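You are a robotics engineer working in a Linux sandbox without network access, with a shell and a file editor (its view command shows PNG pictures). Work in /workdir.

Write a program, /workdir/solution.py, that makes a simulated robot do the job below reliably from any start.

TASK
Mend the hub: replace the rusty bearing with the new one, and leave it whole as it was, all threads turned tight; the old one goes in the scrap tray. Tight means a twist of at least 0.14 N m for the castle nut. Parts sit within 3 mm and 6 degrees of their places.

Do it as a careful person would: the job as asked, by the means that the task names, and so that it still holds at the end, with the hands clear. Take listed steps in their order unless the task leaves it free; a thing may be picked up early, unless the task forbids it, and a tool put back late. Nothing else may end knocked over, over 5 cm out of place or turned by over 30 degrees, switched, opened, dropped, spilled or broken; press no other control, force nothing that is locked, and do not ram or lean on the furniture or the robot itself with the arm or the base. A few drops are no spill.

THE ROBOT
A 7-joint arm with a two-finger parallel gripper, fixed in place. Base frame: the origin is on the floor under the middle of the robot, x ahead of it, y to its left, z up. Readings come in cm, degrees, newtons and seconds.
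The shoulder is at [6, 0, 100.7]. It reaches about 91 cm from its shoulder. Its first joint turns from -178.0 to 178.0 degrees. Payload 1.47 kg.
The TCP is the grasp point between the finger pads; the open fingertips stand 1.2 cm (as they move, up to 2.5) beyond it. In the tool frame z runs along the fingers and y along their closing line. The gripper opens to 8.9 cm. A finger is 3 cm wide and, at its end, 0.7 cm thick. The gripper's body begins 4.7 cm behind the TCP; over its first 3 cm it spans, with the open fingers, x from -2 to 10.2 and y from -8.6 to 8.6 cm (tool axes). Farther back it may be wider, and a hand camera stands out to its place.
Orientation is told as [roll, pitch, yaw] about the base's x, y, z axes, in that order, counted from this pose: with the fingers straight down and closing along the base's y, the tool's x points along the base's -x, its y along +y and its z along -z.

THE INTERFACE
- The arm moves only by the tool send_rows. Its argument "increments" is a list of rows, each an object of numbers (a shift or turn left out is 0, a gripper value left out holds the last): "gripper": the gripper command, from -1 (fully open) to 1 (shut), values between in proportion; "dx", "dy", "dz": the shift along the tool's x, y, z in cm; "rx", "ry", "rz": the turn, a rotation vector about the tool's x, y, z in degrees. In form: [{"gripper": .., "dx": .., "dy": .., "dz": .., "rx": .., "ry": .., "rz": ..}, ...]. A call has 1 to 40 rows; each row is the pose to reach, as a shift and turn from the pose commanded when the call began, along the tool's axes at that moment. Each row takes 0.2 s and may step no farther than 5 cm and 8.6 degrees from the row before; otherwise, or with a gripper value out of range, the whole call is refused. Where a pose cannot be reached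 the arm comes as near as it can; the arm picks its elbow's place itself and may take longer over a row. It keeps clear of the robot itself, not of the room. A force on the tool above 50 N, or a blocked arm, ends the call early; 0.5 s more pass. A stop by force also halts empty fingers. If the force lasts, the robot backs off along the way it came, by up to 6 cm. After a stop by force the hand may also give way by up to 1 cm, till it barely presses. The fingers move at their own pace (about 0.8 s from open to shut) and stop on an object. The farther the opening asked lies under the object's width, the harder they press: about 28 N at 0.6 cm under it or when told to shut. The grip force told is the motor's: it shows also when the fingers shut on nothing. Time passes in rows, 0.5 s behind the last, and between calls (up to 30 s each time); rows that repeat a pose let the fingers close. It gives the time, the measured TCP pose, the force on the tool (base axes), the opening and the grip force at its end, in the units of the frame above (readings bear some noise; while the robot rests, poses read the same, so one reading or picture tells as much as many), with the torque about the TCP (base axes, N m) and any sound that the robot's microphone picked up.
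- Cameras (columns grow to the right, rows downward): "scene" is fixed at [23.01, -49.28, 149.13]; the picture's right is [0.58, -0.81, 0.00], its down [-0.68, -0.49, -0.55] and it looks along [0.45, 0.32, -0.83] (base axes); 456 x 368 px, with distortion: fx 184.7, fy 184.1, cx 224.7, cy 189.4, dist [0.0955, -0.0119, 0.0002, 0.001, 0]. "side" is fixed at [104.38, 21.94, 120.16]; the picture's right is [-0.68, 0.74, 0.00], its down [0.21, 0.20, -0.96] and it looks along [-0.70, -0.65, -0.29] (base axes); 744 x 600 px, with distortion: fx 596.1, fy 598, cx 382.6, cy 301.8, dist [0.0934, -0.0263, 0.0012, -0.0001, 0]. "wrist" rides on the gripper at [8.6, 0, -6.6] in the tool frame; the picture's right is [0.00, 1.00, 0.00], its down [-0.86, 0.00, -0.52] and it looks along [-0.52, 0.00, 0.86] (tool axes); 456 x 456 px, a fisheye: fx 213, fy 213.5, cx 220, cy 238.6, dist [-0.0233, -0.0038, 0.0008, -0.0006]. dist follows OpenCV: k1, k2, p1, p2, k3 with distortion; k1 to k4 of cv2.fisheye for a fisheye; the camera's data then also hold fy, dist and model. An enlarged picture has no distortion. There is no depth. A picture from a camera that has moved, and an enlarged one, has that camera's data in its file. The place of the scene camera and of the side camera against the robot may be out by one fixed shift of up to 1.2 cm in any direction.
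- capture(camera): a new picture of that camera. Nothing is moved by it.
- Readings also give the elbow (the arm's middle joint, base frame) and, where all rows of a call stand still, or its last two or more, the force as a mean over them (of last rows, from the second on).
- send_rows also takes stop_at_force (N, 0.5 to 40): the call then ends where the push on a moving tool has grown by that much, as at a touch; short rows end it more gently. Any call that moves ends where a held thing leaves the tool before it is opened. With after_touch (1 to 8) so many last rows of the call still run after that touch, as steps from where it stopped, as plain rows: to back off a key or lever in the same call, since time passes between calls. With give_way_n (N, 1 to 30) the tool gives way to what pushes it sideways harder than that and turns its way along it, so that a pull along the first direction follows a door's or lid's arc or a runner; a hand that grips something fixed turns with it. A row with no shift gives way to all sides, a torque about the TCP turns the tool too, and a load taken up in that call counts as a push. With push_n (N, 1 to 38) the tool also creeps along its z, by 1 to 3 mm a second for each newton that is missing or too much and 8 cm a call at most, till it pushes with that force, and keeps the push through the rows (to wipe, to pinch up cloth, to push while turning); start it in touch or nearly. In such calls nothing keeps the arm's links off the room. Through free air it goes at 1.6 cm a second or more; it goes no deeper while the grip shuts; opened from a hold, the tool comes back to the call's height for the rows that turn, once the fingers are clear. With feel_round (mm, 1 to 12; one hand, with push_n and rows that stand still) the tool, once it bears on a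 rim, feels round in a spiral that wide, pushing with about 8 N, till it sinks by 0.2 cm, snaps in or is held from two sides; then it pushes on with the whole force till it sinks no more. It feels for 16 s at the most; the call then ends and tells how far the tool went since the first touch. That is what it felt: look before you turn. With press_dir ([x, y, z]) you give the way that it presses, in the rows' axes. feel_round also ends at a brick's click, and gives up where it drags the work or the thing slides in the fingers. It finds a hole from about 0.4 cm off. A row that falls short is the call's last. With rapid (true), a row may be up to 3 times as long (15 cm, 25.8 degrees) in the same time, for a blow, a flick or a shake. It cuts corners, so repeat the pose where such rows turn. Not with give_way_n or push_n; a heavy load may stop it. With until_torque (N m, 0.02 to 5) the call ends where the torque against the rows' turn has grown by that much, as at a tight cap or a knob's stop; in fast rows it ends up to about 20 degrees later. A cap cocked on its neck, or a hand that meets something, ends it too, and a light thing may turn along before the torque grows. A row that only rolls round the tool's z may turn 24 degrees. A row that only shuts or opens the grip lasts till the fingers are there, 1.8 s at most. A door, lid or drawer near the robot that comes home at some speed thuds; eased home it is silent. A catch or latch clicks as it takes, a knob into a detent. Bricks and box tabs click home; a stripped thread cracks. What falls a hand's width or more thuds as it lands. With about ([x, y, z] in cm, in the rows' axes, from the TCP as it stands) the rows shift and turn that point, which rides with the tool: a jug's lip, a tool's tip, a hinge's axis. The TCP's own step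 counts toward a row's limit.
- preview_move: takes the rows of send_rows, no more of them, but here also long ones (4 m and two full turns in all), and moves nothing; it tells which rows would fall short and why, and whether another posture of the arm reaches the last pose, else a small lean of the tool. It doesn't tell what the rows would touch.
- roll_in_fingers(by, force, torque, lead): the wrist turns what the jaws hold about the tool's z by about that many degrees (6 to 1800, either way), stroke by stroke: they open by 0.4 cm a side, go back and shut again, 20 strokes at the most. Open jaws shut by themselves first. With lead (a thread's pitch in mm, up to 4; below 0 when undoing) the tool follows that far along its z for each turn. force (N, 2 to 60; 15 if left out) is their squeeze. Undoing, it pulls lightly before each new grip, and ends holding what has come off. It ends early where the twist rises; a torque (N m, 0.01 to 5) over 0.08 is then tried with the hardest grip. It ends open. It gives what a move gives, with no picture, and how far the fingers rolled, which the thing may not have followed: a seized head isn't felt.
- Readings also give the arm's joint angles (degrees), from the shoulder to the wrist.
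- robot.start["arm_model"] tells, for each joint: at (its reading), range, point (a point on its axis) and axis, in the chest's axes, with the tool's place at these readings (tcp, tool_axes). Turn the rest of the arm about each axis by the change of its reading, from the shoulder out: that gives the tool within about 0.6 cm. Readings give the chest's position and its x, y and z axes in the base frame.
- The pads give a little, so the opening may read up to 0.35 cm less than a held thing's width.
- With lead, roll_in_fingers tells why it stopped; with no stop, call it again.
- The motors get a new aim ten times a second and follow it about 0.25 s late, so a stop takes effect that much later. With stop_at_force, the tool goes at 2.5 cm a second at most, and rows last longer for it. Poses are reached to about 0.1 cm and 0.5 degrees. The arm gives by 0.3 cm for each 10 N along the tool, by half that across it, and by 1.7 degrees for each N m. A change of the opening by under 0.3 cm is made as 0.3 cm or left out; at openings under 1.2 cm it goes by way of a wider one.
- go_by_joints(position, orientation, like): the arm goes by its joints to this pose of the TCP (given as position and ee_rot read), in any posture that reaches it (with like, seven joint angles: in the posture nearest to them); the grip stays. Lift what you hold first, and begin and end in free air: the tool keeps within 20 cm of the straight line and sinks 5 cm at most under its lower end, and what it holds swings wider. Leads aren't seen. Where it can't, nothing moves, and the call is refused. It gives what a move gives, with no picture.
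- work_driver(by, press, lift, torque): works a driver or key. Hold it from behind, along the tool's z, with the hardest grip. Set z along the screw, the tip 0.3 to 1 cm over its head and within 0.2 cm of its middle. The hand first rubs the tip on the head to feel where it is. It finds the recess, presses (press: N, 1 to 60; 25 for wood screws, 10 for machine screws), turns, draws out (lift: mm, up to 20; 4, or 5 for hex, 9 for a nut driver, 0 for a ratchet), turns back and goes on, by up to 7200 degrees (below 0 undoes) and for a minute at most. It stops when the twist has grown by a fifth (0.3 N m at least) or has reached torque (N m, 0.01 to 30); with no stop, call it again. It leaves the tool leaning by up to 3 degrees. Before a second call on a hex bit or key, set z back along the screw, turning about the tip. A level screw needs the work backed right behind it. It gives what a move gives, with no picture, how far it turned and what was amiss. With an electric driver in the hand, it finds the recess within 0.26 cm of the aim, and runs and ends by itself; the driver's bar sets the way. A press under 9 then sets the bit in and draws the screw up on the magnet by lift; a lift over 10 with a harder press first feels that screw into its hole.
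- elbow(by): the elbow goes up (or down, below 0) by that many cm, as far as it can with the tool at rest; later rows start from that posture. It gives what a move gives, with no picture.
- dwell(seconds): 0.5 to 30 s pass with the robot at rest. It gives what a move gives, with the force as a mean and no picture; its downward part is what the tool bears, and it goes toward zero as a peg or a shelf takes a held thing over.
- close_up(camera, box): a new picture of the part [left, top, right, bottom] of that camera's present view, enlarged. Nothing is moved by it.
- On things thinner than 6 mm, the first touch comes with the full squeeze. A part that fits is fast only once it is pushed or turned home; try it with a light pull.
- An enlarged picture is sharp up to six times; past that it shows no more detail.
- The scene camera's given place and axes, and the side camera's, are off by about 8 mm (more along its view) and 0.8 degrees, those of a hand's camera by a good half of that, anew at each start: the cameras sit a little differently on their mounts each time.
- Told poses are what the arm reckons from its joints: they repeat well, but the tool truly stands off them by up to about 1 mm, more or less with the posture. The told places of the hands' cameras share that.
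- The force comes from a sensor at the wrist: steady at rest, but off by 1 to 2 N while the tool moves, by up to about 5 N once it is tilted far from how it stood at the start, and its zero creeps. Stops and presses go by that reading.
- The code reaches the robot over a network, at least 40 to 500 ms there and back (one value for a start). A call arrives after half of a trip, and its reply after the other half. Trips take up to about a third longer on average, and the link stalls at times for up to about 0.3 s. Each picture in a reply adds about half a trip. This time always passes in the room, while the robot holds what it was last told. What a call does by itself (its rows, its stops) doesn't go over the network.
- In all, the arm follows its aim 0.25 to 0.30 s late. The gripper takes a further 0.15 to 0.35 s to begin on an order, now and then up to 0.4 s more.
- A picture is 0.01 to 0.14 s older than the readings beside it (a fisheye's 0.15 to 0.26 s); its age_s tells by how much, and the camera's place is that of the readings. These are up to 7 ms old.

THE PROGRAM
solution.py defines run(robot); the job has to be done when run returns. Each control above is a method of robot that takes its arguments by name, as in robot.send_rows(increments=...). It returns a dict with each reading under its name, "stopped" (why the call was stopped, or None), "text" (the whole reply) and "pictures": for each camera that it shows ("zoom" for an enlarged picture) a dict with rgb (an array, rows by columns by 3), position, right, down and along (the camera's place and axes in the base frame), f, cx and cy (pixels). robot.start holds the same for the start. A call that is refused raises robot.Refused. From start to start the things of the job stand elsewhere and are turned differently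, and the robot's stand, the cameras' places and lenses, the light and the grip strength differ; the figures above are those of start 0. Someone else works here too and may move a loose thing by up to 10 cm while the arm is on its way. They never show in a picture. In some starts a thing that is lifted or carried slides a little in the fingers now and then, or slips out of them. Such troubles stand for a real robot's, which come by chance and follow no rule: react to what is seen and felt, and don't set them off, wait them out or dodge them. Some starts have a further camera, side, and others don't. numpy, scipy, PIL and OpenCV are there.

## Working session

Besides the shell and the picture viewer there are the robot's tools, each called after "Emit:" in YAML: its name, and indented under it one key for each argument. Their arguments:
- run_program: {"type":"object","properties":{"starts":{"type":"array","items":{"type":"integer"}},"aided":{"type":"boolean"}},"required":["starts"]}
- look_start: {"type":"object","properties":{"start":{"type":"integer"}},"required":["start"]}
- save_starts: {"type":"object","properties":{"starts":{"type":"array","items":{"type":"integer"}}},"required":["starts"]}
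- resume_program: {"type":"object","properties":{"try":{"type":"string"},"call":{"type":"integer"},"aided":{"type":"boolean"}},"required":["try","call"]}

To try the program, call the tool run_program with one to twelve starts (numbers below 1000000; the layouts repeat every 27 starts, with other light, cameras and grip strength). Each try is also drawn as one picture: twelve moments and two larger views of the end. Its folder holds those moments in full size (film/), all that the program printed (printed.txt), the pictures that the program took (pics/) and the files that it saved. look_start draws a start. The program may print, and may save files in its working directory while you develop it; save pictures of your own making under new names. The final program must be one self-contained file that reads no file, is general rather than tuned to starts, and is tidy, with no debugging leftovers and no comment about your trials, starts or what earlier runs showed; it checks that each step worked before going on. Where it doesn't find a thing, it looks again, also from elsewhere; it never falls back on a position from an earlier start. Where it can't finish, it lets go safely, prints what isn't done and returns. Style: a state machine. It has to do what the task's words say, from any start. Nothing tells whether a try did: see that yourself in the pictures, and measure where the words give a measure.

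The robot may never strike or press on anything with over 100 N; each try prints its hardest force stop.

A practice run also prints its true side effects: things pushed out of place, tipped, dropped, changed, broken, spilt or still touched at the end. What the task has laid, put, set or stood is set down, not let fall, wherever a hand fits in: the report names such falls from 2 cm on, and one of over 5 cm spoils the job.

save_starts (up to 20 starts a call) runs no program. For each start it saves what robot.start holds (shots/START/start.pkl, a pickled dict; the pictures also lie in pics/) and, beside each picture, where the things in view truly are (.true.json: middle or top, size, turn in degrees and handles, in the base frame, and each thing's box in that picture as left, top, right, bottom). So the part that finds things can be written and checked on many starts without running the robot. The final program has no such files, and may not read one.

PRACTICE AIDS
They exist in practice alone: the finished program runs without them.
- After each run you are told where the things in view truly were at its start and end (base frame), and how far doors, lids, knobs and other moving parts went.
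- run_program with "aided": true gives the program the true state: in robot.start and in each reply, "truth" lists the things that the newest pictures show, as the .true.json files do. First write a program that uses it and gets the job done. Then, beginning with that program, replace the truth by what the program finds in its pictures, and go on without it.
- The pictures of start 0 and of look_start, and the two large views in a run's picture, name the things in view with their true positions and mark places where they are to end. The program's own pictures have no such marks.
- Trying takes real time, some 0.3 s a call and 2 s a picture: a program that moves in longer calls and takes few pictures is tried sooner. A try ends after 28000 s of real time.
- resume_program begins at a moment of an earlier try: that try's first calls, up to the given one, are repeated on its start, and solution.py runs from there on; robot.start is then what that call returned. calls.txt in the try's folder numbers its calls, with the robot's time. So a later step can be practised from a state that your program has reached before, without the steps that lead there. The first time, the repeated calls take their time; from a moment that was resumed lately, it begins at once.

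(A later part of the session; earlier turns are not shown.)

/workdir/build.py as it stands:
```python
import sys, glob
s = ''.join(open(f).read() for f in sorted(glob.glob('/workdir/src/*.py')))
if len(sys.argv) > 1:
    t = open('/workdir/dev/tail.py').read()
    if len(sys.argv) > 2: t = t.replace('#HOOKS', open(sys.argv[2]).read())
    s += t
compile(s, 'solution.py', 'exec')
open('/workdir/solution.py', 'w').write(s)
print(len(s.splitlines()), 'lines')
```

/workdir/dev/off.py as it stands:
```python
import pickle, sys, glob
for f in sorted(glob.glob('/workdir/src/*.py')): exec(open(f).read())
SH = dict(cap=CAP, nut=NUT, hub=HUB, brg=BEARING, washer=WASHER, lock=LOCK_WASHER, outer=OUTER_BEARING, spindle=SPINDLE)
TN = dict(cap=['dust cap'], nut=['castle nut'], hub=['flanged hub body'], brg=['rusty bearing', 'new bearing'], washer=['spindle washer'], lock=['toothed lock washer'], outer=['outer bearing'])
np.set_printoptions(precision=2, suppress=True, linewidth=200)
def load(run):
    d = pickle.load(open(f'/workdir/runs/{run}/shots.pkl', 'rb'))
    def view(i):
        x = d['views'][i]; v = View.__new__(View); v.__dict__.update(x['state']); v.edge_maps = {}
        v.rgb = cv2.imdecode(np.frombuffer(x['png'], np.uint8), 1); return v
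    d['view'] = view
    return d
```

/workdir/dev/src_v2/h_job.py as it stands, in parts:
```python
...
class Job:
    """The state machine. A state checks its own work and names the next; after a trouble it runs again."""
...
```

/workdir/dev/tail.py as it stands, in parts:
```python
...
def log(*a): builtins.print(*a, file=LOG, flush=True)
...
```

Emit:
run_program:
  starts: [142,143,144,145,146,147,148,149,150]

```text
start 142: the program ran to its end; ended at 1013 s after 487 calls; force stops 0; side effects: none; picture: runs/071_start142/film.png
truly, at the start (base frame, cm): new bearing middle [37.9, -49.6, 74.8], turned 101.0 degrees; flanged hub body middle [65.8, -30.4, 80.6], turned -135.0 degrees; dust cap middle [65.8, -30.4, 85.5], turned -135.0 degrees; scrap top [55.1, -49.4, 74.4], turned -135.0 degrees; finned cylinder middle [40.3, -19.1, 77.3], turned -45.0 degrees
truly, at the end (base frame, cm): new bearing middle [65.8, -30.4, 78.2], turned 101.0 degrees; flanged hub body middle [65.8, -30.4, 80.6], turned -135.0 degrees; dust cap middle [65.8, -30.4, 85.5], turned -135.0 degrees; rusty bearing middle [55.3, -49.4, 75.2], turned -136.0 degrees; scrap top [55.1, -49.4, 74.4], turned -135.0 degrees; finned cylinder middle [40.3, -19.1, 77.3], turned -45.0 degrees; copper head gasket middle [67.2, 2.2, 74.1], turned -125.0 degrees
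The hub is mended.

start 143: the program ran to its end; ended at 1117 s after 492 calls; force stops 0; side effects: none; picture: runs/071_start143/film.png
truly, at the start (base frame, cm): new bearing middle [48.8, 1.0, 74.8], turned 144.0 degrees; flanged hub body middle [63.0, 20.0, 80.6], turned -90.0 degrees; dust cap middle [63.0, 20.0, 85.5], turned -90.0 degrees; scrap top [64.8, -10.7, 74.4], turned -63.0 degrees; finned cylinder middle [37.0, 10.0, 77.3], turned 0.0 degrees
truly, at the end (base frame, cm): new bearing middle [63.0, 20.0, 78.2], turned 85.0 degrees; flanged hub body middle [63.0, 19.9, 80.6], turned -89.0 degrees; dust cap middle [63.0, 19.9, 85.5], turned -89.0 degrees; rusty bearing middle [64.8, -10.5, 75.2], turned -58.0 degrees; scrap top [64.8, -10.7, 74.4], turned -63.0 degrees; finned cylinder middle [37.0, 10.0, 77.3], turned 0.0 degrees; copper head gasket middle [41.0, 44.0, 74.1], turned -80.0 degrees
The hub is mended.

start 144: the program ran to its end; ended at 1151 s after 478 calls; force stops 0; side effects: none; picture: runs/071_start144/film.png
truly, at the start (base frame, cm): new bearing middle [48.9, -0.3, 74.8], turned 79.0 degrees; flanged hub body middle [63.0, 10.0, 80.6], turned -90.0 degrees; dust cap middle [63.0, 10.0, 85.5], turned -90.0 degrees; scrap top [59.7, -12.0, 74.4], turned 163.0 degrees; finned cylinder middle [37.0, 0.0, 77.3], turned 0.0 degrees; scrap tray middle [59.7, -12.0, 75.5], turned 163.0 degrees
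truly, at the end (base frame, cm): new bearing middle [63.0, 10.0, 78.2], turned -161.0 degrees; flanged hub body middle [63.0, 10.0, 80.6], turned -90.0 degrees; dust cap middle [63.0, 10.0, 85.5], turned -90.0 degrees; rusty bearing middle [59.7, -12.0, 75.2], turned 179.0 degrees; scrap top [59.7, -12.0, 74.4], turned 163.0 degrees; finned cylinder middle [37.0, 0.0, 77.3], turned 0.0 degrees; copper head gasket middle [41.0, 34.0, 74.1], turned -80.0 degrees
The hub is mended.

start 145: the program ran to its end; ended at 1048 s after 508 calls; force stops 0; side effects: none; picture: runs/071_start145/film.png
truly, at the start (base frame, cm): new bearing middle [43.8, -31.6, 74.8], turned -38.0 degrees; flanged hub body middle [65.8, -30.4, 80.6], turned -135.0 degrees; dust cap middle [65.8, -30.4, 85.5], turned -135.0 degrees; scrap top [55.3, -42.9, 74.4], turned -148.0 degrees; finned cylinder middle [40.3, -19.1, 77.3], turned -45.0 degrees
truly, at the end (base frame, cm): new bearing middle [65.8, -30.4, 78.2], turned -115.0 degrees; flanged hub body middle [65.8, -30.5, 80.6], turned -134.0 degrees; dust cap middle [65.8, -30.5, 85.5], turned -128.0 degrees; rusty bearing middle [55.3, -42.9, 75.2], turned -128.0 degrees; scrap top [55.3, -42.9, 74.4], turned -148.0 degrees; finned cylinder middle [40.3, -19.1, 77.3], turned -45.0 degrees; copper head gasket middle [67.2, 2.2, 74.1], turned -125.0 degrees
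Trouble with lifting the hub off: the part slipped out of the fingers
The hub is mended.

start 146: the program ran to its end; ended at 1031 s after 484 calls; force stops 0; side effects: none; picture: runs/071_start146/film.png
truly, at the start (base frame, cm): new bearing middle [12.4, -65.1, 74.8], turned -44.0 degrees; flanged hub body middle [25.0, -63.0, 80.6], turned -180.0 degrees; dust cap middle [25.0, -63.0, 85.5], turned -180.0 degrees; scrap top [-0.4, -55.1, 74.4], turned -15.0 degrees; copper head gasket middle [49.1, -41.0, 74.1], turned -170.0 degrees; finned cylinder middle [15.0, -37.0, 77.3], turned -90.0 degrees
truly, at the end (base frame, cm): new bearing middle [25.0, -63.0, 78.2], turned -59.0 degrees; flanged hub body middle [25.0, -63.0, 80.6], turned -180.0 degrees; dust cap middle [25.0, -63.0, 85.5], turned 180.0 degrees; rusty bearing middle [-0.3, -55.0, 75.2], turned 179.0 degrees; scrap top [-0.4, -55.1, 74.4], turned -15.0 degrees; finned cylinder middle [15.0, -37.0, 77.3], turned -90.0 degrees; copper head gasket middle [49.1, -41.0, 74.1], turned -170.0 degrees
The hub is mended.

start 147: the program ran to its end; ended at 988 s after 473 calls; force stops 0; side effects: none; picture: runs/071_start147/film.png
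truly, at the start (base frame, cm): new bearing middle [53.7, 5.4, 74.8], turned 170.0 degrees; flanged hub body middle [63.0, 20.0, 80.6], turned -90.0 degrees; dust cap middle [63.0, 20.0, 85.5], turned -90.0 degrees; scrap top [68.5, 4.4, 74.4], turned 59.0 degrees; finned cylinder middle [37.0, 10.0, 77.3], turned 0.0 degrees; copper head gasket middle [41.0, 44.0, 74.1], turned -80.0 degrees
truly, at the end (base frame, cm): new bearing middle [63.1, 20.0, 78.2], turned 110.0 degrees; flanged hub body middle [63.1, 20.1, 80.6], turned -91.0 degrees; dust cap middle [63.1, 20.1, 85.5], turned -96.0 degrees; rusty bearing middle [68.4, 4.5, 75.2], turned -118.0 degrees; scrap top [68.5, 4.4, 74.4], turned 59.0 degrees; finned cylinder middle [37.0, 10.0, 77.3], turned 0.0 degrees; copper head gasket middle [41.0, 44.0, 74.1], turned -80.0 degrees
The hub is mended.

start 148: the program ran to its end; ended at 1129 s after 505 calls; force stops 0; side effects: none; picture: runs/071_start148/film.png
truly, at the start (base frame, cm): new bearing middle [39.8, -40.1, 74.8], turned 76.0 degrees; flanged hub body middle [58.7, -37.5, 80.6], turned -135.0 degrees; dust cap middle [58.7, -37.5, 85.5], turned -135.0 degrees; scrap top [48.5, -49.2, 74.4], turned 116.0 degrees; finned cylinder middle [33.2, -26.2, 77.3], turned -45.0 degrees; scrap tray middle [48.5, -49.2, 75.5], turned 116.0 degrees
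truly, at the end (base frame, cm): new bearing middle [58.7, -37.5, 78.2], turned 75.0 degrees; flanged hub body middle [58.7, -37.5, 80.6], turned -134.0 degrees; dust cap middle [58.7, -37.5, 85.5], turned -136.0 degrees; rusty bearing middle [48.6, -49.2, 75.2], turned -75.0 degrees; scrap top [48.5, -49.2, 74.4], turned 116.0 degrees; finned cylinder middle [33.2, -26.2, 77.3], turned -45.0 degrees; copper head gasket middle [60.1, -4.9, 74.1], turned -125.0 degrees
The hub is mended.

start 149: the program ran to its end; ended at 2073 s after 1172 calls; force stops 0; side effects: none; picture: runs/071_start149/film.png
truly, at the start (base frame, cm): new bearing middle [56.6, -21.2, 74.8], turned 90.0 degrees; flanged hub body middle [69.3, -26.9, 80.6], turned -135.0 degrees; dust cap middle [69.3, -26.9, 85.5], turned -135.0 degrees; scrap top [47.7, -42.9, 74.4], turned -140.0 degrees; finned cylinder middle [43.8, -15.6, 77.3], turned -45.0 degrees
truly, at the end (base frame, cm): new bearing middle [69.4, -26.9, 78.2], turned 112.0 degrees; flanged hub body middle [60.1, -36.8, 77.2], turned -135.0 degrees; outer bearing middle [60.0, -37.0, 80.6], turned -139.0 degrees; spindle washer middle [59.9, -37.1, 81.6], turned -138.0 degrees; toothed lock washer middle [59.9, -37.1, 81.9], turned -138.0 degrees; castle nut middle [50.2, -28.6, 74.8], turned 45.0 degrees; dust cap middle [62.5, -7.2, 76.2], turned -134.0 degrees; rusty bearing middle [47.6, -42.7, 75.2], turned -135.0 degrees; scrap top [47.7, -42.9, 74.4], turned -140.0 degrees; finned cylinder middle [43.8, -15.6, 77.3], turned -45.0 degrees; copper head gasket middle [70.7, 5.7, 74.1], turned -125.0 degrees
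Trouble with finding the hub: the views of the hub do not agree
Trouble with finding the hub: the views of the hub do not agree
Trouble with finding the hub: the views of the hub do not agree
Trouble with laying the rusty bearing in the scrap tray: the spindle cannot be made out
Trouble with laying the rusty bearing in the scrap tray: the spindle cannot be made out
Trouble with laying the rusty bearing in the scrap tray: the spindle cannot be made out
Trouble with laying the rusty bearing in the scrap tray: the spindle cannot be made out
Trouble with seating the new bearing: the part slipped out of the fingers
Trouble with seating the new bearing: the new bearing does not go down on the spindle
Trouble with seating the new bearing: the new bearing does not go down on the spindle
Trouble with seating the new bearing: the new bearing does not go down on the spindle
Trouble with seating the new bearing: the new bearing does not go down on the spindle
Trouble with seating the new bearing: the new bearing is not on its seat
Trouble with seating the new bearing: the fingers cannot get at the new bearing
Trouble with seating the new bearing: the fingers cannot get at the new bearing
Trouble with seating the new bearing: the new bearing does not stay where it is seen
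Trouble with seating the new bearing: the fingers cannot get at the new bearing
Trouble with seating the new bearing: the fingers cannot get at the new bearing
Trouble with seating the new bearing: the fingers cannot get at the new bearing
Not done: seating the new bearing; putting the hub back; putting the outer bearing and the washers back; putting the castle nut back; tightening the castle nut; pressing the dust cap on; making sure that the rusty bearing is still in the tray

start 150: the program ran to its end; ended at 1108 s after 477 calls; force stops 0; side effects: none; picture: runs/071_start150/film.png
truly, at the start (base frame, cm): new bearing middle [59.4, 11.4, 74.8], turned -65.0 degrees; flanged hub body middle [68.0, 25.0, 80.6], turned -90.0 degrees; dust cap middle [68.0, 25.0, 85.5], turned -90.0 degrees; scrap top [67.2, -3.3, 74.4], turned -42.0 degrees; finned cylinder middle [42.0, 15.0, 77.3], turned 0.0 degrees
truly, at the end (base frame, cm): new bearing middle [68.0, 25.0, 78.2], turned -125.0 degrees; flanged hub body middle [68.1, 25.0, 80.6], turned -91.0 degrees; dust cap middle [68.1, 25.0, 85.5], turned -90.0 degrees; rusty bearing middle [67.1, -3.1, 75.2], turned -59.0 degrees; scrap top [67.2, -3.3, 74.4], turned -42.0 degrees; finned cylinder middle [42.0, 15.0, 77.3], turned 0.0 degrees; copper head gasket middle [46.0, 49.0, 74.1], turned -80.0 degrees
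The hub is mended.
```

```bash
cd /workdir; ls runs/071_start149/pics | wc -l; ls runs/071_start149/pics | head -40 | tr '\n' ' '; cat dev/grid.py; python dev/grid.py 071_start149 0-60 300
```

```text
460
000_scene.json 000_scene.png 000_side.json 000_side.png 000_wrist.json 000_wrist.png 002_wrist.json 002_wrist.png 006_wrist.json 006_wrist.png 007_zoom.json 007_zoom.png 012_zoom.json 012_zoom.png 013_wrist.json 013_wrist.png 018_zoom.json 018_zoom.png 019_wrist.json 019_wrist.png 024_zoom.json 024_zoom.png 025_wrist.json 025_wrist.png 030_zoom.json 030_zoom.png 031_wrist.json 031_wrist.png 036_zoom.json 036_zoom.png 037_wrist.json 037_wrist.png 042_zoom.json 042_zoom.png 043_wrist.json 043_wrist.png 053_wrist.json 053_wrist.png 054_zoom.json 054_zoom.png import sys, glob, cv2, numpy as np, os
run = sys.argv[1]; a, b = map(int, sys.argv[2].split('-')); S = int(sys.argv[3]) if len(sys.argv) > 3 else 300
kind = sys.argv[4] if len(sys.argv) > 4 else ''
fs = [f for f in sorted(glob.glob(f'/workdir/runs/{run}/pics/*{kind}.png'), key=lambda f: int(os.path.basename(f).split('_')[0])) if a <= int(os.path.basename(f).split('_')[0]) <= b]
ims = []
for f in fs:
    im = cv2.resize(cv2.imread(f), (S, S), interpolation=cv2.INTER_AREA)
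    cv2.putText(im, os.path.basename(f)[:-4], (3, 14), 0, 0.5, (0, 255, 255), 1); ims.append(im)
n = 1500 // S
while len(ims) % n: ims.append(np.zeros_like(ims[0]))
cv2.imwrite('/workdir/pics/s.png', np.vstack([np.hstack(ims[i:i + n]) for i in range(0, len(ims), n)]))
print(len(fs))
22
```

View /workdir/pics/s.png

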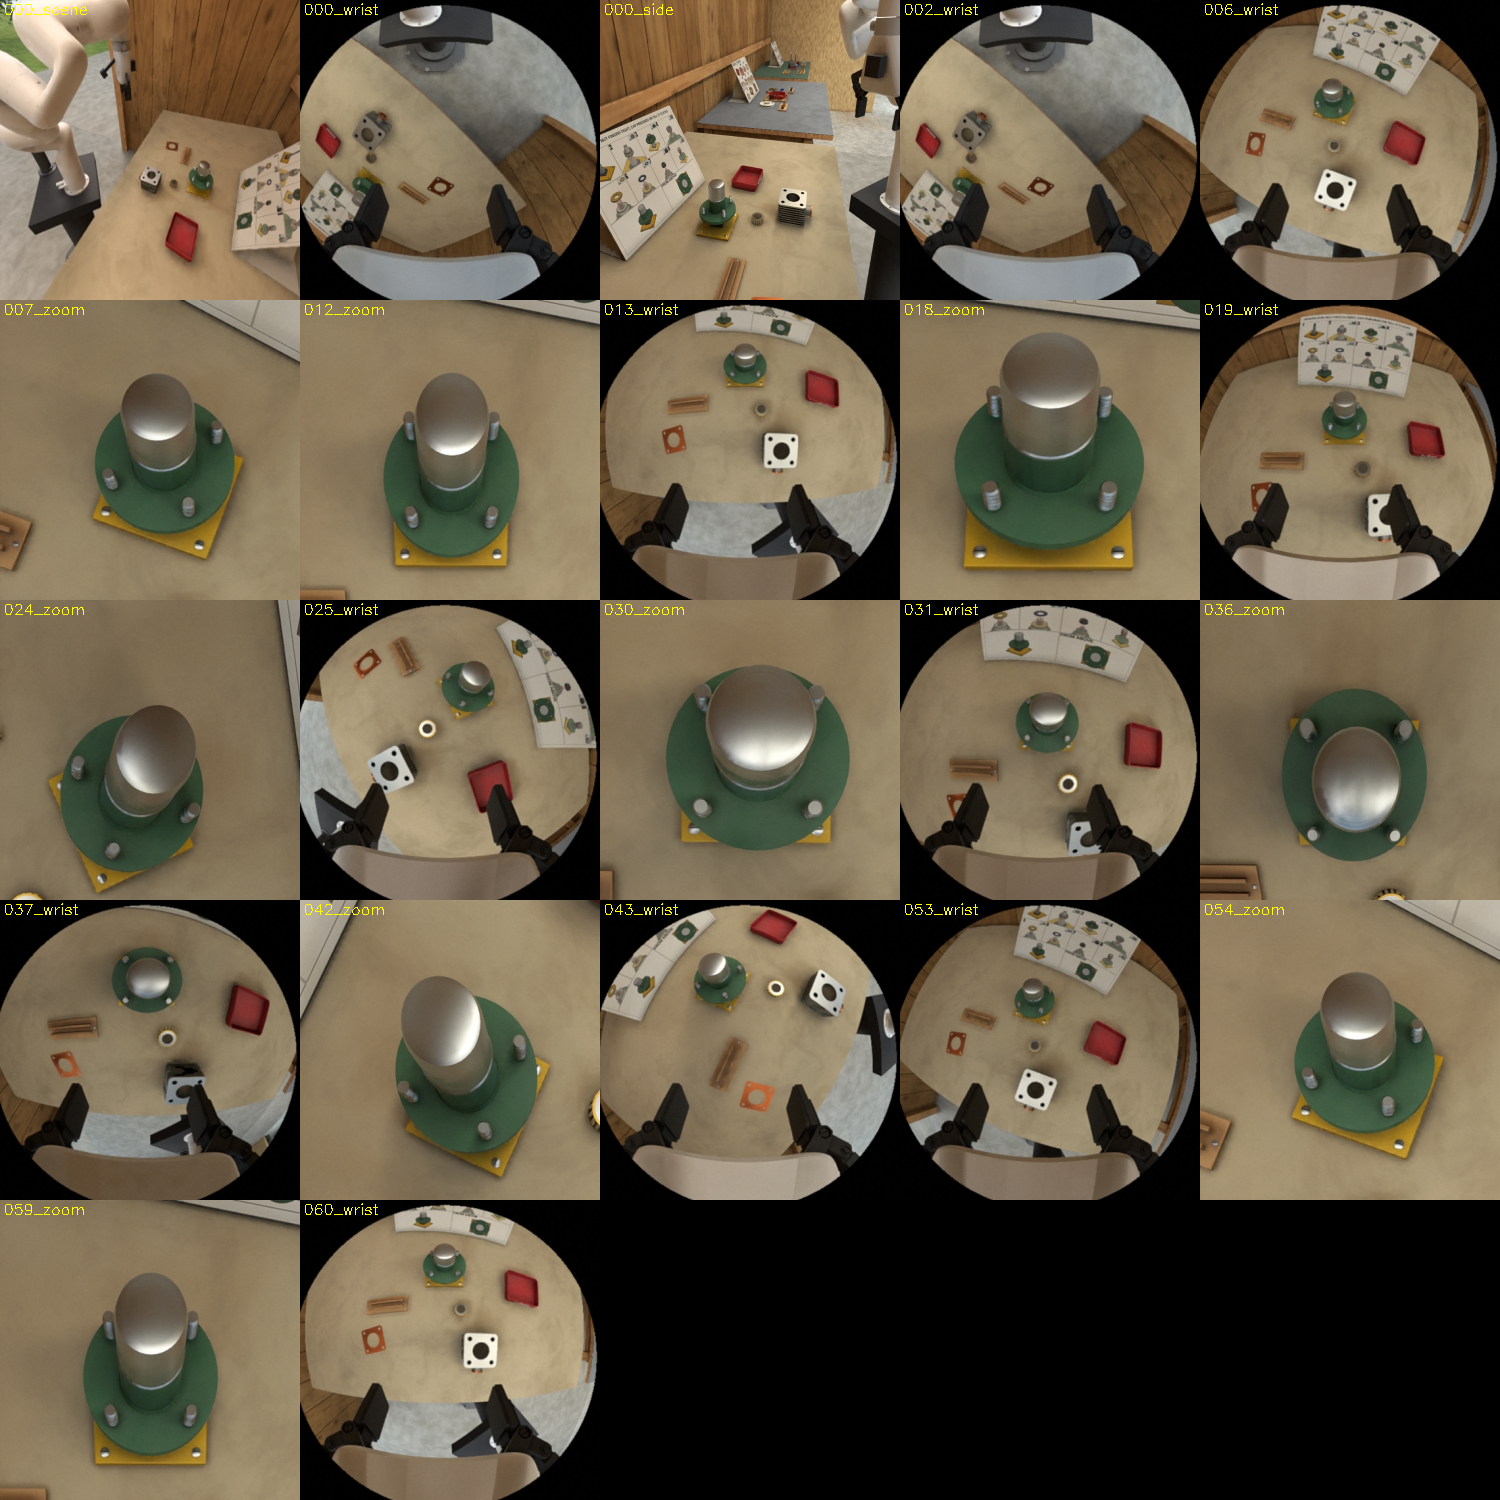

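```bash
cd /workdir; cat src/c_vision.py
```

```text
# ------------------------------------------------------------------ vision

FISHEYE_REACH = 1.02  # radians off the axis within which the wrist camera is used
EDGE_CONTRAST = 14.0  # Lab difference at which an edge counts half


class View:
    """A picture with its camera model and, for the wrist camera, the hand's pose and opening."""

    def __init__(self, picture, hand=None, mount_error=np.zeros(6)):
        self.rgb = np.asarray(picture['rgb'], np.uint8)
        self.told_eye = np.array(picture['position'], float)
        self.told_axes = unit(np.array([picture[k] for k in ('right', 'down', 'along')], float))
        self.focal = np.array([picture['f'], picture.get('fy', picture['f'])])
        self.middle = np.array([picture['cx'], picture['cy']])
        self.fisheye = picture.get('model') == 'fisheye'
        self.dist = list(picture.get('dist', [0.0] * 4))
        self.hand = hand
        self.edge_maps = {}
        self.remount(mount_error)

    def remount(self, error):
        """Correct the told camera pose by a shift and a turn in the tool's axes."""
        tool = self.hand[1] if self.hand else np.eye(3)
        self.eye = self.told_eye + tool @ error[:3]
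        self.axes = self.told_axes @ turn(tool @ error[3:]).T

    def project(self, points):
        d = (points - self.eye) @ self.axes.T
        r = np.hypot(d[..., 0], d[..., 1]) + 1e-9
        k = self.dist
        if self.fisheye:
            t = np.minimum(np.arctan2(r, d[..., 2]), 1.5)
            q = t * t
            image_r = t * (1 + q * (k[0] + q * (k[1] + q * (k[2] + q * k[3]))))
        else:
            t = np.minimum(r / np.maximum(d[..., 2], 1e-3), 2.5)
            image_r = t * (1 + t * t * (k[0] + t * t * k[1]))
        return self.middle + self.focal * d[..., :2] * (image_r / r)[..., None]

    def shows(self, points):
        """Which points lie in the picture and are not behind the hand."""
        px = self.project(points)
        seen = np.all((px > 2) & (px < np.array(self.rgb.shape[1::-1]) - 3), axis=-1)
        if self.fisheye:
            seen &= unit(points - self.eye) @ self.axes[2] > math.cos(FISHEYE_REACH)
        if self.hand:
            position, axes, width = self.hand
            eye = (self.eye - position) @ axes
            ray = (points - position) @ axes - eye
            for low, high in hand_boxes(width, margin=0.15)[:-2]:
                a, b = (low - eye) / (ray + 1e-9), (high - eye) / (ray + 1e-9)
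                enter, leave = np.minimum(a, b).max(-1), np.maximum(a, b).min(-1)
                seen &= ~((enter < leave) & (enter > 0) & (enter < 1))
        return seen

    def sample(self, image, points):
        """Values of an image of this view at an array (rows, columns, 3) of points."""
        return cv2.remap(image, self.project(points).astype(np.float32), None, cv2.INTER_LINEAR)

    def edge_map(self, blur):
        """Edge strength (0 to 1) times the cosine and sine of twice the edge's direction."""
        if blur not in self.edge_maps:
            smooth = cv2.GaussianBlur(cv2.cvtColor(self.rgb.astype(np.float32) / 255, cv2.COLOR_RGB2Lab), (0, 0), blur)
            gx, gy = (cv2.Sobel(smooth, cv2.CV_32F, *d) * (blur + 1) * 0.3 for d in ((1, 0), (0, 1)))
            xx, xy, yy = (gx * gx).sum(2), (gx * gy).sum(2), (gy * gy).sum(2)
            size = np.sqrt(xx + yy) + 1e-6
            self.edge_maps[blur] = np.dstack([xx - yy, 2 * xy]) / (size * (size + EDGE_CONTRAST))[..., None]
        return self.edge_maps[blur]


class Pose:
    """Where a part is: the middle of its underside, its axes, and how well pictures bear that out."""

    def __init__(self, origin, axes=np.eye(3), score=0.0):
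        self.origin, self.axes, self.score = np.array(origin, float), axes, score

    def point(self, local):
        return self.origin + np.asarray(local, float) @ self.axes.T

    def local(self, points):
        return (points - self.origin) @ self.axes

    def moved(self, twist):
        return Pose(self.origin + twist[:3], turn(twist[3:]) @ self.axes, self.score)

    @property
    def tilt(self):
        return math.degrees(math.acos(np.clip(self.axes[2, 2], -1, 1)))

    @property
    def yaw(self):
        return heading_of(self.axes[:, 0])


def visible_edges(view, shape, pose, others=()):
    """Points and directions of the shape's edges that the view can show."""
    points, directions = shape.edges(pose.local(view.eye))
    points, directions = pose.point(points), directions @ pose.axes.T
    seen = view.shows(points)
    for other, where in others:
        seen &= ~other.hides(where.local(points), where.local(view.eye))
    return points[seen], directions[seen]


def fit(views, shape, pose, freedoms, others=(), rounds=4):
    """Lay the shape's edges on those in the views.

    Each freedom is a twist (shift, turn) that spans the range to be searched. The search narrows
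    from round to round while the pictures are looked at more sharply.
    """
    random = np.random.default_rng(0)
    freedoms = np.array(freedoms, float)
    spread = 1.0
    for left in range(rounds - 1, -1, -1):
        terms = []
        for view in views:
            points, directions = visible_edges(view, shape, pose, others)
            if len(points) < 12:
                continue
            px = view.project(points)
            along = unit(view.project(points + 0.01 * directions) - px)
            normal = np.column_stack([along[:, 1] ** 2 - along[:, 0] ** 2, -2 * along[:, 0] * along[:, 1]])
            shifts = np.array([view.project(pose.moved(0.01 * f).point(pose.local(points))) - px for f in freedoms])
            shifts = (100 * shifts).astype(np.float32)
            reach = spread * np.linalg.norm(shifts, axis=2).mean(1).max()
            blur = int(np.clip(2 ** round(math.log2(max(reach / 10, 1))), 1, 4)) if left else 1
            terms.append((view.edge_map(blur), px.astype(np.float32), shifts, normal.astype(np.float32)))
        if not terms:
            return Pose(pose.origin, pose.axes)
        best, size = np.zeros(len(freedoms)), spread
        for count in (900, 200, 120, 120):
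            steps = best + size * random.uniform(-1, 1, (count, len(freedoms)))
            steps[0] = best
            scores = sum(np.einsum('snk,nk->s', cv2.remap(edges, px + np.tensordot(
                steps.astype(np.float32), shifts, 1), None, cv2.INTER_LINEAR), normal)
                for edges, px, shifts, normal in terms)
            best, size = steps[np.argmax(scores)], size * 0.4
        pose = pose.moved(best @ freedoms)
        pose.score = float(scores.max() / sum(len(term[1]) for term in terms))
        spread *= 0.3
    return pose


def best_of(poses):
    return max(poses, key=lambda pose: pose.score)


def fit_turned(views, shape, pose, freedoms, period, others=()):
    """The same for a shape that may stand turned about its axis, and looks alike after each period."""
    if not period:
        return fit(views, shape, pose, freedoms, others)
    axis = pose.axes[:, 2]
    starts = [pose.moved(np.r_[0, 0, 0, angle * axis]) for angle in np.arange(-period / 2, period / 2, 10)]
    return best_of(fit(views, shape, start, freedoms + spins(5 * axis), others) for start in starts)


def slides(*shifts):
    return [np.r_[s, 0, 0, 0] for s in shifts]


def spins(*turns):
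    return [np.r_[0, 0, 0, t] for t in turns]


def level(reach):
    return slides([reach, 0, 0], [0, reach, 0])


def across(view, point, reach, depth):
    """Freedoms across the line of sight and along it."""
    ray = unit(point - view.eye)
    side = unit(np.cross(ray, view.axes[0]))
    return slides(reach * side, reach * np.cross(ray, side), depth * ray)


def silhouette(view, shape, pose):
    """A row of points behind the shape that it covers in this view."""
    middle = pose.point(shape.height / 2 * UP)
    side, down, back = (f[:3] for f in across(view, middle, 1.3 * shape.radius, shape.radius + shape.height))
    steps = np.linspace(-1, 1, 21)
    points = (middle + back + steps[:, None, None] * side + steps[:, None] * down).reshape(-1, 3)
    return points[shape.hides(pose.local(points), pose.local(view.eye))][None]


def mount_error(views, sightings):
    """The wrist camera's mounting error and the place of one fixed point seen in several views.

    The sightings are reckoned with the camera as told. Also gives the greatest miss in cm.
    """
    rows, misses = [np.eye(6, 9) / 0.5], [np.zeros(6)]
    for view, seen in zip(views, sightings):
        tool, ray = view.hand[1], seen - view.eye
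        weight = (np.eye(3) - 0.75 * np.outer(unit(ray), unit(ray))) / 0.04
        swing = np.cross(tool.T, ray).T * math.pi / 180
        rows.append(weight @ np.hstack([tool, swing, -np.eye(3)]))
        misses.append(-weight @ seen)
    rows, misses = np.vstack(rows), np.concatenate(misses)
    solution = np.linalg.lstsq(rows, misses, rcond=None)[0]
    return solution[:6], solution[6:], 0.04 * float(np.abs(rows @ solution - misses)[6:].max())


def grid(middle, half, cell):
    steps = np.arange(-half, half + cell / 2, cell)
    return np.stack(np.broadcast_arrays(middle[0] + steps[:, None], middle[1] + steps, middle[2]), axis=-1)


def disc(radius, cell):
    steps = np.arange(-int(radius / cell), int(radius / cell) + 1) * cell
    return (np.hypot(steps[:, None], steps) <= radius + 1e-6).astype(np.uint8)


def colour_mask(view, colour, bench_rgb):
    """Pixels of a named colour, judged against the bench's so that the light does not matter."""
    ratio = np.log((cv2.GaussianBlur(view.rgb.astype(np.float32), (0, 0), 1) + 2) / (bench_rgb + 2))
    light = ratio[..., 1].astype(np.float32)
    red, blue = ratio[..., 0] - light, ratio[..., 2] - light
    masks = {'green': (red < -0.22) & (blue < 0.2) & (light > -2.2),
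             'red': (red > 0.7) & (blue > -0.15),
             'rust': (red > 0.35) & (blue < -0.3) & (light < -0.65),
             'blue': (red < -0.2) & (blue > 0.35),
             'black': (light < -0.75) & (np.abs(red) < 0.25) & (blue > -0.15),
             'brass': (blue < -0.28) & (red > -0.1) & (red < 0.45)}
    if colour in masks:
        return masks[colour].astype(np.float32)
    slope = np.hypot(cv2.Sobel(light, cv2.CV_32F, 1, 0), cv2.Sobel(light, cv2.CV_32F, 0, 1)) / 8
    thing = (np.hypot(red, blue) > 0.1) | (light < -0.8) | (light > 0.35) | (slope > 0.06)
    bare = 1 - cv2.morphologyEx(thing.astype(np.uint8), cv2.MORPH_CLOSE, np.ones((5, 5), np.uint8))
    _, labels, stats, _ = cv2.connectedComponentsWithStats(bare, connectivity=4)
    thing = (bare == 0) | (stats[labels, cv2.CC_STAT_AREA] < 500)
    if colour == 'steel':
        thing &= ~masks['green'] & (blue - red > -0.15)
    return thing.astype(np.float32)


def colour_share(views, colour, bench_rgb, points):
    """For each point, the share of the views that show it in this colour."""
    seen = [view.shows(points) for view in views]
    hits = sum(s * view.sample(colour_mask(view, colour, bench_rgb), points) for s, view in zip(seen, views))
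    return np.float32(hits / np.maximum(sum(seen), 1))


def patches(share, points, radius, least):
    """Places where the share is high over a disc of this radius and low around it, with their strength."""
    cell = points[1, 0, 0] - points[0, 0, 0]
    inner, outer = disc(radius, cell), disc(radius + 2.0, cell)
    inside, around = (cv2.filter2D(share, -1, k.astype(np.float32)) for k in (inner, outer))
    strength = inside / inner.sum() - (around - inside) / (outer.sum() - inner.sum())
    strength = cv2.GaussianBlur(strength, (0, 0), 1)
    peaks = np.argwhere((strength == cv2.dilate(strength, outer)) & (strength > least))
    return sorted(((points[i, j], float(strength[i, j])) for i, j in peaks), key=lambda peak: -peak[1])
```

```bash
cd /workdir; cat > dev/h_cal.py <<'E'
_me = mount_error
def mount_error(views, sightings):
    r = _me(views, sightings); log('MOUNT', r, np.array(sightings)); return r
Job.seat_new_bearing = lambda self: 'done'
E
python build.py dev dev/h_cal.py
```

```text
2000 lines
```

Emit:
run_program:
  starts: [149]
  aided: true

```text
start 149: the program ran to its end; ended at 806 s after 404 calls; force stops 0; side effects: none; picture: runs/072_start149/film.png
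truly, at the start (base frame, cm): new bearing middle [56.6, -21.2, 74.8], turned 90.0 degrees; flanged hub body middle [69.3, -26.9, 80.6], turned -135.0 degrees; dust cap middle [69.3, -26.9, 85.5], turned -135.0 degrees; scrap top [47.7, -42.9, 74.4], turned -140.0 degrees; finned cylinder middle [43.8, -15.6, 77.3], turned -45.0 degrees
truly, at the end (base frame, cm): new bearing middle [56.6, -21.2, 74.8], turned 90.0 degrees; flanged hub body middle [60.9, -37.9, 77.2], turned -136.0 degrees; outer bearing middle [60.9, -38.0, 80.6], turned -140.0 degrees; spindle washer middle [60.8, -38.1, 81.6], turned -139.0 degrees; toothed lock washer middle [60.8, -38.1, 81.9], turned -139.0 degrees; castle nut middle [51.6, -29.5, 74.8], turned 45.0 degrees; dust cap middle [57.4, -4.1, 76.2], turned -131.0 degrees; rusty bearing middle [48.1, -42.5, 75.2], turned -134.0 degrees; scrap top [47.7, -42.9, 74.4], turned -140.0 degrees; scrap tray middle [47.7, -42.9, 75.5], turned -140.0 degrees; finned cylinder middle [43.8, -15.6, 77.3], turned -45.0 degrees; leaflet middle [86.4, -48.9, 87.3], turned -144.0 degrees
Trouble with finding the hub: the views of the hub do not agree
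Trouble with finding the hub: the views of the hub do not agree
Trouble with taking the dust cap off: something is under the dust cap
The hub is mended.
```

```bash
cd /workdir; sed -n '1,/STATE map_bench/p' runs/072_start149/log.txt | grep -v "^  send\|^  go_b" | cut -c1-230 | head -120
```

```text
STATE find_hub t 1.3
    fit fit_capped_hub hub s 0.397 [ 69.61 -25.69  77.54] moved [ 0.6  -0.69  0.14] tilt 0 yaw 0 err [0.31 1.21 0.19] true tilt 0 yaw -135.0 #2
    fit fit_capped_hub hub s 0.430 [ 69.62 -25.7   77.53] moved [ 0.02 -0.   -0.02] tilt 0 yaw 0 err [0.32 1.2  0.18] true tilt 0 yaw -135.0 #2
    fit best hub s 0.555 [ 69.63 -25.69  77.53] moved [0.01 0.01 0.  ] tilt 0 yaw -45 err [0.33 1.21 0.18] true tilt 0 yaw -135.0 #2
 > calibrate t 7.2
    fit fit_capped_hub hub s 0.534 [ 69.77 -25.82  77.45] moved [ 0.13 -0.14 -0.08] tilt 0 yaw -45 err [0.47 1.08 0.1 ] true tilt 0 yaw -135.0 #3
    fit fit_capped_hub hub s 0.534 [ 69.77 -25.82  77.45] moved [-0. -0. -0.] tilt 0 yaw -45 err [0.47 1.08 0.1 ] true tilt 0 yaw -135.0 #3
    fit fit_capped_hub hub s 0.484 [ 69.9  -25.81  77.32] moved [ 0.26 -0.12 -0.21] tilt 0 yaw -45 err [ 0.6   1.09 -0.03] true tilt 0 yaw -135.0 #5
    fit fit_capped_hub hub s 0.486 [ 69.9  -25.81  77.32] moved [-0.   -0.    0.01] tilt 0 yaw -45 err [ 0.6   1.09 -0.03] true tilt 0 yaw -135.0 #5
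    fit fit_capped_hub hub s 0.553 [ 69.05 -25.96  77.52] moved [-0.58 -0.27 -0.01] tilt 0 yaw -45 err [-0.25  0.94  0.17] true tilt 0 yaw -135.0 #7
    fit fit_capped_hub hub s 0.573 [ 69.06 -25.95  77.5 ] moved [ 0.01  0.01 -0.02] tilt 0 yaw -45 err [-0.24  0.95  0.15] true tilt 0 yaw -135.0 #7
    fit fit_capped_hub hub s 0.582 [ 69.71 -26.3   77.43] moved [ 0.07 -0.61 -0.1 ] tilt 0 yaw -45 err [0.41 0.6  0.08] true tilt 0 yaw -135.0 #9
    fit fit_capped_hub hub s 0.594 [ 69.72 -26.3   77.41] moved [ 0.01 -0.01 -0.02] tilt 0 yaw -45 err [0.42 0.6  0.06] true tilt 0 yaw -135.0 #9
    fit fit_capped_hub hub s 0.572 [ 69.71 -26.18  77.37] moved [ 0.07 -0.49 -0.16] tilt 0 yaw -45 err [0.41 0.72 0.02] true tilt 0 yaw -135.0 #11
    fit fit_capped_hub hub s 0.618 [ 69.7  -26.17  77.38] moved [-0.    0.01  0.01] tilt 0 yaw -45 err [0.4  0.73 0.03] true tilt 0 yaw -135.0 #11
    fit fit_capped_hub hub s 0.533 [ 69.73 -26.79  77.36] moved [ 0.09 -1.11 -0.17] tilt 0 yaw -45 err [0.43 0.11 0.01] true tilt 0 yaw -135.0 #13
    fit fit_capped_hub hub s 0.557 [ 69.73 -26.8   77.34] moved [ 0.01 -0.01 -0.01] tilt 0 yaw -45 err [ 0.43  0.1  -0.01] true tilt 0 yaw -135.0 #13
MOUNT (array([-0.42, -0.19, -0.07, -1.33,  0.66, -0.63]), array([ 69.3 , -26.44,  79.62]), 0.13337630556201022) [[ 69.77 -25.82  79.65]
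 [ 69.9  -25.81  79.52]
 [ 69.06 -25.95  79.7 ]
 [ 69.72 -26.3   79.61]
 [ 69.7  -26.17  79.58]
 [ 69.73 -26.8   79.54]]
PRINT Trouble with finding the hub: the views of the hub do not agree
STATE recover the views of the hub do not agree t 41.9
 > let_go t 41.9
 > go_home t 45.5
STATE find_hub t 51.7
    fit fit_capped_hub hub s 0.406 [ 69.58 -25.73  77.51] moved [ 0.57 -0.73  0.11] tilt 0 yaw 0 err [0.28 1.17 0.16] true tilt 0 yaw -135.0 #16
    fit fit_capped_hub hub s 0.436 [ 69.59 -25.72  77.53] moved [0.01 0.01 0.02] tilt 0 yaw 0 err [0.29 1.18 0.18] true tilt 0 yaw -135.0 #16
    fit best hub s 0.568 [ 69.61 -25.72  77.53] moved [0.02 0.   0.  ] tilt 0 yaw -45 err [0.31 1.18 0.18] true tilt 0 yaw -135.0 #16
 > calibrate t 55.5
    fit fit_capped_hub hub s 0.519 [ 69.78 -25.77  77.47] moved [ 0.17 -0.05 -0.07] tilt 0 yaw -45 err [0.48 1.13 0.12] true tilt 0 yaw -135.0 #17
    fit fit_capped_hub hub s 0.523 [ 69.78 -25.77  77.46] moved [ 0. -0. -0.] tilt 0 yaw -45 err [0.48 1.13 0.11] true tilt 0 yaw -135.0 #17
    fit fit_capped_hub hub s 0.477 [ 69.93 -25.82  77.31] moved [ 0.31 -0.1  -0.22] tilt 0 yaw -45 err [ 0.63  1.08 -0.04] true tilt 0 yaw -135.0 #19
    fit fit_capped_hub hub s 0.477 [ 69.92 -25.82  77.32] moved [-0.    0.    0.01] tilt 0 yaw -45 err [ 0.62  1.08 -0.03] true tilt 0 yaw -135.0 #19
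    fit fit_capped_hub hub s 0.556 [ 69.05 -25.94  77.52] moved [-0.56 -0.22 -0.01] tilt 0 yaw -45 err [-0.25  0.96  0.17] true tilt 0 yaw -135.0 #21
    fit fit_capped_hub hub s 0.573 [ 69.06 -25.93  77.5 ] moved [ 0.    0.01 -0.02] tilt 0 yaw -45 err [-0.24  0.97  0.15] true tilt 0 yaw -135.0 #21
    fit fit_capped_hub hub s 0.566 [ 69.71 -26.31  77.41] moved [ 0.09 -0.6  -0.12] tilt 0 yaw -45 err [0.41 0.59 0.06] true tilt 0 yaw -135.0 #23
    fit fit_capped_hub hub s 0.578 [ 69.72 -26.32  77.41] moved [ 0.01 -0.   -0.  ] tilt 0 yaw -45 err [0.42 0.58 0.06] true tilt 0 yaw -135.0 #23
    fit fit_capped_hub hub s 0.594 [ 69.71 -26.17  77.37] moved [ 0.1  -0.45 -0.17] tilt 0 yaw -45 err [0.41 0.73 0.02] true tilt 0 yaw -135.0 #25
    fit fit_capped_hub hub s 0.630 [ 69.71 -26.17  77.37] moved [-0.  0.  0.] tilt 0 yaw -45 err [0.41 0.73 0.02] true tilt 0 yaw -135.0 #25
    fit fit_capped_hub hub s 0.533 [ 69.74 -26.8   77.36] moved [ 0.13 -1.09 -0.17] tilt 0 yaw -45 err [0.44 0.1  0.01] true tilt 0 yaw -135.0 #27
    fit fit_capped_hub hub s 0.565 [ 69.74 -26.81  77.37] moved [-0.   -0.    0.01] tilt 0 yaw -45 err [0.44 0.09 0.02] true tilt 0 yaw -135.0 #27
MOUNT (array([-0.47, -0.24, -0.11, -1.45,  0.74, -0.56]), array([ 69.29, -26.44,  79.66]), 0.13284011211837424) [[ 69.78 -25.77  79.66]
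 [ 69.92 -25.82  79.52]
 [ 69.06 -25.93  79.7 ]
 [ 69.72 -26.32  79.61]
 [ 69.71 -26.17  79.57]
 [ 69.74 -26.81  79.57]]
PRINT Trouble with finding the hub: the views of the hub do not agree
STATE recover the views of the hub do not agree t 90.0
 > let_go t 90.0
 > go_home t 93.6
STATE find_hub t 99.8
    fit fit_capped_hub hub s 0.406 [ 69.57 -25.69  77.54] moved [ 0.56 -0.69  0.14] tilt 0 yaw 0 err [0.27 1.21 0.19] true tilt 0 yaw -135.0 #30
    fit fit_capped_hub hub s 0.439 [ 69.58 -25.69  77.54] moved [0.01 0.   0.  ] tilt 0 yaw 0 err [0.28 1.21 0.19] true tilt 0 yaw -135.0 #30
    fit best hub s 0.565 [ 69.59 -25.68  77.54] moved [0.01 0.   0.  ] tilt 0 yaw -45 err [0.29 1.22 0.19] true tilt 0 yaw -135.0 #30
 > calibrate t 103.6
    fit fit_capped_hub hub s 0.526 [ 69.79 -25.79  77.45] moved [ 0.19 -0.1  -0.09] tilt 0 yaw -45 err [0.49 1.11 0.1 ] true tilt 0 yaw -135.0 #31
    fit fit_capped_hub hub s 0.528 [ 69.79 -25.78  77.45] moved [-0.  0.  0.] tilt 0 yaw -45 err [0.49 1.12 0.1 ] true tilt 0 yaw -135.0 #31
    fit fit_capped_hub hub s 0.485 [ 69.91 -25.82  77.33] moved [ 0.32 -0.13 -0.21] tilt 0 yaw -45 err [ 0.61  1.08 -0.02] true tilt 0 yaw -135.0 #33
    fit fit_capped_hub hub s 0.487 [ 69.91 -25.81  77.34] moved [-0.01  0.    0.01] tilt 0 yaw -45 err [ 0.61  1.09 -0.01] true tilt 0 yaw -135.0 #33
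    fit fit_capped_hub hub s 0.563 [ 69.07 -25.94  77.51] moved [-0.52 -0.26 -0.03] tilt 0 yaw -45 err [-0.23  0.96  0.16] true tilt 0 yaw -135.0 #35
    fit fit_capped_hub hub s 0.577 [ 69.08 -25.93  77.49] moved [ 0.01  0.01 -0.02] tilt 0 yaw -45 err [-0.22  0.97  0.14] true tilt 0 yaw -135.0 #35
    fit fit_capped_hub hub s 0.575 [ 69.7  -26.29  77.44] moved [ 0.1  -0.61 -0.1 ] tilt 0 yaw -45 err [0.4  0.61 0.09] true tilt 0 yaw -135.0 #37
    fit fit_capped_hub hub s 0.585 [ 69.71 -26.29  77.42] moved [ 0.01  0.   -0.02] tilt 0 yaw -45 err [0.41 0.61 0.07] true tilt 0 yaw -135.0 #37
    fit fit_capped_hub hub s 0.583 [ 69.69 -26.2   77.37] moved [ 0.09 -0.52 -0.17] tilt 0 yaw -45 err [0.39 0.7  0.02] true tilt 0 yaw -135.0 #39
    fit fit_capped_hub hub s 0.635 [ 69.69 -26.2   77.37] moved [0. 0. 0.] tilt 0 yaw -45 err [0.39 0.7  0.02] true tilt 0 yaw -135.0 #39
    fit fit_capped_hub hub s 0.516 [ 69.74 -26.81  77.4 ] moved [ 0.15 -1.13 -0.14] tilt 0 yaw -45 err [0.44 0.09 0.05] true tilt 0 yaw -135.0 #41
    fit fit_capped_hub hub s 0.550 [ 69.74 -26.82  77.39] moved [-0.   -0.01 -0.01] tilt 0 yaw -45 err [0.44 0.08 0.04] true tilt 0 yaw -135.0 #41
MOUNT (array([-0.45, -0.27, -0.07, -1.49,  0.7 , -0.59]), array([ 69.29, -26.44,  79.63]), 0.10709973986592558) [[ 69.79 -25.78  79.65]
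 [ 69.91 -25.81  79.54]
 [ 69.08 -25.93  79.69]
 [ 69.71 -26.29  79.62]
 [ 69.69 -26.2   79.57]
 [ 69.74 -26.82  79.59]]
    fit fit_capped_hub hub s 0.439 [ 69.29 -26.44  77.43] moved [0. 0. 0.] tilt 0 yaw -45 err [-0.01  0.46  0.08] true tilt 0 yaw -135.0 #31
    fit fit_capped_hub hub s 0.439 [ 69.29 -26.44  77.43] moved [0. 0. 0.] tilt 0 yaw -45 err [-0.01  0.46  0.08] true tilt 0 yaw -135.0 #31
   foot [ 69.29 -26.44  74.03] heading -44.699167481666855 mount [-0.45 -0.27 -0.07 -1.49  0.7  -0.59]
STATE map_bench t 138.3
```

```bash
cd /workdir; cat dev/ex_lib.py; ls runs/*/shots.pkl | wc -l; du -sh runs; grep -h -m1 "   foot" runs/*/log.txt | awk '{print}' | sed -E 's/.*mount//' | sort -u | head -70
```

```text
import sys,time; sys.path.insert(0,'/workdir/dev')
from off import *
CASES=pickle.load(open('/workdir/dev/ex.pkl','rb'))
def mk(x):
    v=View.__new__(View); v.__dict__.update(x['state']); v.edge_maps={}; v.rgb=cv2.imdecode(np.frombuffer(x['png'],np.uint8),1); return v
def site_for(c):
    s=Site(None); s.bench=Bench(np.array(c['foot'])); s.bench_rgb=c['bench_rgb']; s.heading=0
    part=next(p for p in s.parts if p.name==c['name'])
    return s,part,[mk(x) for x in c['views']]
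def draw(views,part,pose,tag):
    out=[]
    for v in views:
        s=250/v.rgb.shape[0]; im=cv2.resize(v.rgb,None,fx=s,fy=s,interpolation=cv2.INTER_AREA)
        for u,w in (v.project(visible_edges(v,part.shape,pose)[0])+.5)*s-.5: cv2.circle(im,(int(u*16),int(w*16)),8,(255,0,255),-1,cv2.LINE_AA,4)
        cv2.putText(im,tag,(3,13),0,0.42,(0,255,255),1); out.append(im)
    return out
def sheet(ims,n=6):
    while len(ims)%n: ims.append(np.zeros_like(ims[0]))
    cv2.imwrite('/workdir/pics/s.png',np.vstack([np.hstack(ims[i:i+n]) for i in range(0,len(ims),n)])[:,:,::-1])
143
8.1G	runs
 [ 0.    0.41 -0.6   0.21  0.14 -0.3 ]
 [ 0.    0.42 -0.59  0.24  0.14 -0.25]
 [ 0.01  0.07  0.04  0.22 -0.28  0.16]
 [ 0.01  0.45 -0.59  0.29  0.13 -0.28]
 [ 0.01  0.52 -0.29  0.06  0.18  0.37]
 [ 0.02  0.17 -0.38  0.14  0.43  0.01]
 [ 0.02  0.58 -0.97  0.12 -0.36  0.04]
 [ 0.02  0.69  0.16 -0.38  0.37  0.13]
 [ 0.03  0.4  -0.59  0.23  0.07 -0.31]
 [ 0.03  0.68  0.18 -0.42  0.34  0.22]
 [ 0.04  0.1   0.24 -0.13  0.46 -0.38]
 [ 0.04  0.13 -0.07  0.17 -0.01 -0.2 ]
 [ 0.04  0.7   0.16 -0.38  0.36  0.16]
 [ 0.04  0.71  0.15 -0.37  0.36  0.22]
 [ 0.07  0.15 -0.1  -0.25  0.09 -0.08]
 [ 0.07  0.45 -0.6   0.25  0.03 -0.32]
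 [ 0.07  0.71  0.16 -0.38  0.32  0.22]
 [ 0.08  0.15 -0.37  0.1   0.34  0.02]
 [ 0.08  0.22 -0.08 -0.14  0.08 -0.07]
 [ 0.08 -0.08 -0.62 -0.46  0.35  0.27]
 [ 0.09  0.04 -0.28  0.58 -0.05 -0.48]
 [ 0.09 -0.27  0.2  -0.24  0.26 -0.29]
 [ 0.11 -0.1  -0.26 -0.13  0.2   0.28]
 [ 0.11 -0.19 -0.68 -0.27 -0.04 -0.06]
 [ 0.12  0.15 -0.18  0.24  0.27  0.06]
 [ 0.12 -0.05 -0.66 -0.09  0.37  0.33]
 [ 0.13  0.03  0.44 -0.07  0.09 -0.24]
 [ 0.14 -0.16 -0.58 -0.24 -0.16 -0.  ]
 [ 0.14 -0.16 -0.63 -0.25 -0.15 -0.1 ]
 [ 0.14 -0.19 -0.64 -0.28 -0.15 -0.14]
 [ 0.15 -0.06  0.06  0.36  0.44 -0.18]
 [ 0.16  0.34 -0.05  0.19  0.1  -0.5 ]
 [ 0.16  0.8  -0.31 -0.26 -0.1  -0.22]
 [ 0.16 -0.16 -0.63 -0.24 -0.18 -0.07]
 [ 0.17 -0.08  0.09  0.33  0.41 -0.21]
 [ 0.18  0.21 -0.05 -0.    0.07 -0.52]
 [ 0.18  0.32 -0.03  0.17  0.05 -0.54]
 [ 0.18  0.34 -0.05  0.21  0.08 -0.47]
 [ 0.18  0.36 -0.06  0.24  0.07 -0.48]
 [ 0.18 -0.19 -0.63 -0.28 -0.2  -0.09]
 [ 0.2   0.32 -0.04  0.19  0.05 -0.54]
 [ 0.2   0.36 -0.04  0.22  0.04 -0.52]
 [ 0.22  0.28 -0.05  0.12  0.01 -0.54]
 [ 0.23  0.27 -0.04  0.1  -0.04 -0.47]
 [ 0.23 -0.22  0.64  0.02 -0.01 -0.17]
 [ 0.25 -0.23  0.66 -0.   -0.04 -0.17]
 [ 0.27 -0.1  -0.3  -0.08  0.07  0.25]
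 [ 0.28 -0.22  0.65 -0.   -0.09 -0.16]
 [ 0.29 -0.11 -0.32 -0.11  0.02  0.21]
 [ 0.29 -0.26  0.63 -0.06 -0.05 -0.15]
 [ 0.3  -0.16 -0.3  -0.19  0.03  0.27]
 [ 0.32  0.44 -0.4  -0.59  0.42  0.05]
 [ 0.34 -0.13 -0.46 -0.37 -0.03  0.28]
 [ 0.34 -0.14 -0.47 -0.38 -0.03  0.21]
 [ 0.35 -0.09 -0.46 -0.34 -0.07  0.35]
 [ 0.37  0.59 -0.48 -0.24  0.28 -0.03]
 [ 0.37 -0.17 -0.49 -0.46 -0.09  0.24]
 [ 0.38 -0.09 -0.49 -0.32 -0.12  0.27]
 [ 0.38 -0.11 -0.43 -0.34 -0.08  0.25]
 [ 0.41  0.16  0.42 -0.21  0.05  0.2 ]
 [ 0.47  0.39 -0.43 -0.08  0.34 -0.28]
 [-0.    0.25  0.74 -0.33  0.01  0.22]
 [-0.    0.45 -0.26 -0.03  0.18  0.35]
 [-0.01  0.1   0.01  0.25 -0.23  0.18]
 [-0.01  0.42 -0.28 -0.07  0.18  0.3 ]
 [-0.02  0.24  0.73 -0.38  0.04  0.2 ]
 [-0.02  0.45 -0.29 -0.03  0.24  0.3 ]
 [-0.02  0.51 -0.3   0.07  0.22  0.39]
 [-0.03  0.09  0.04  0.25 -0.2   0.15]
 [-0.04  0.13  0.    0.3  -0.22  0.13]
```

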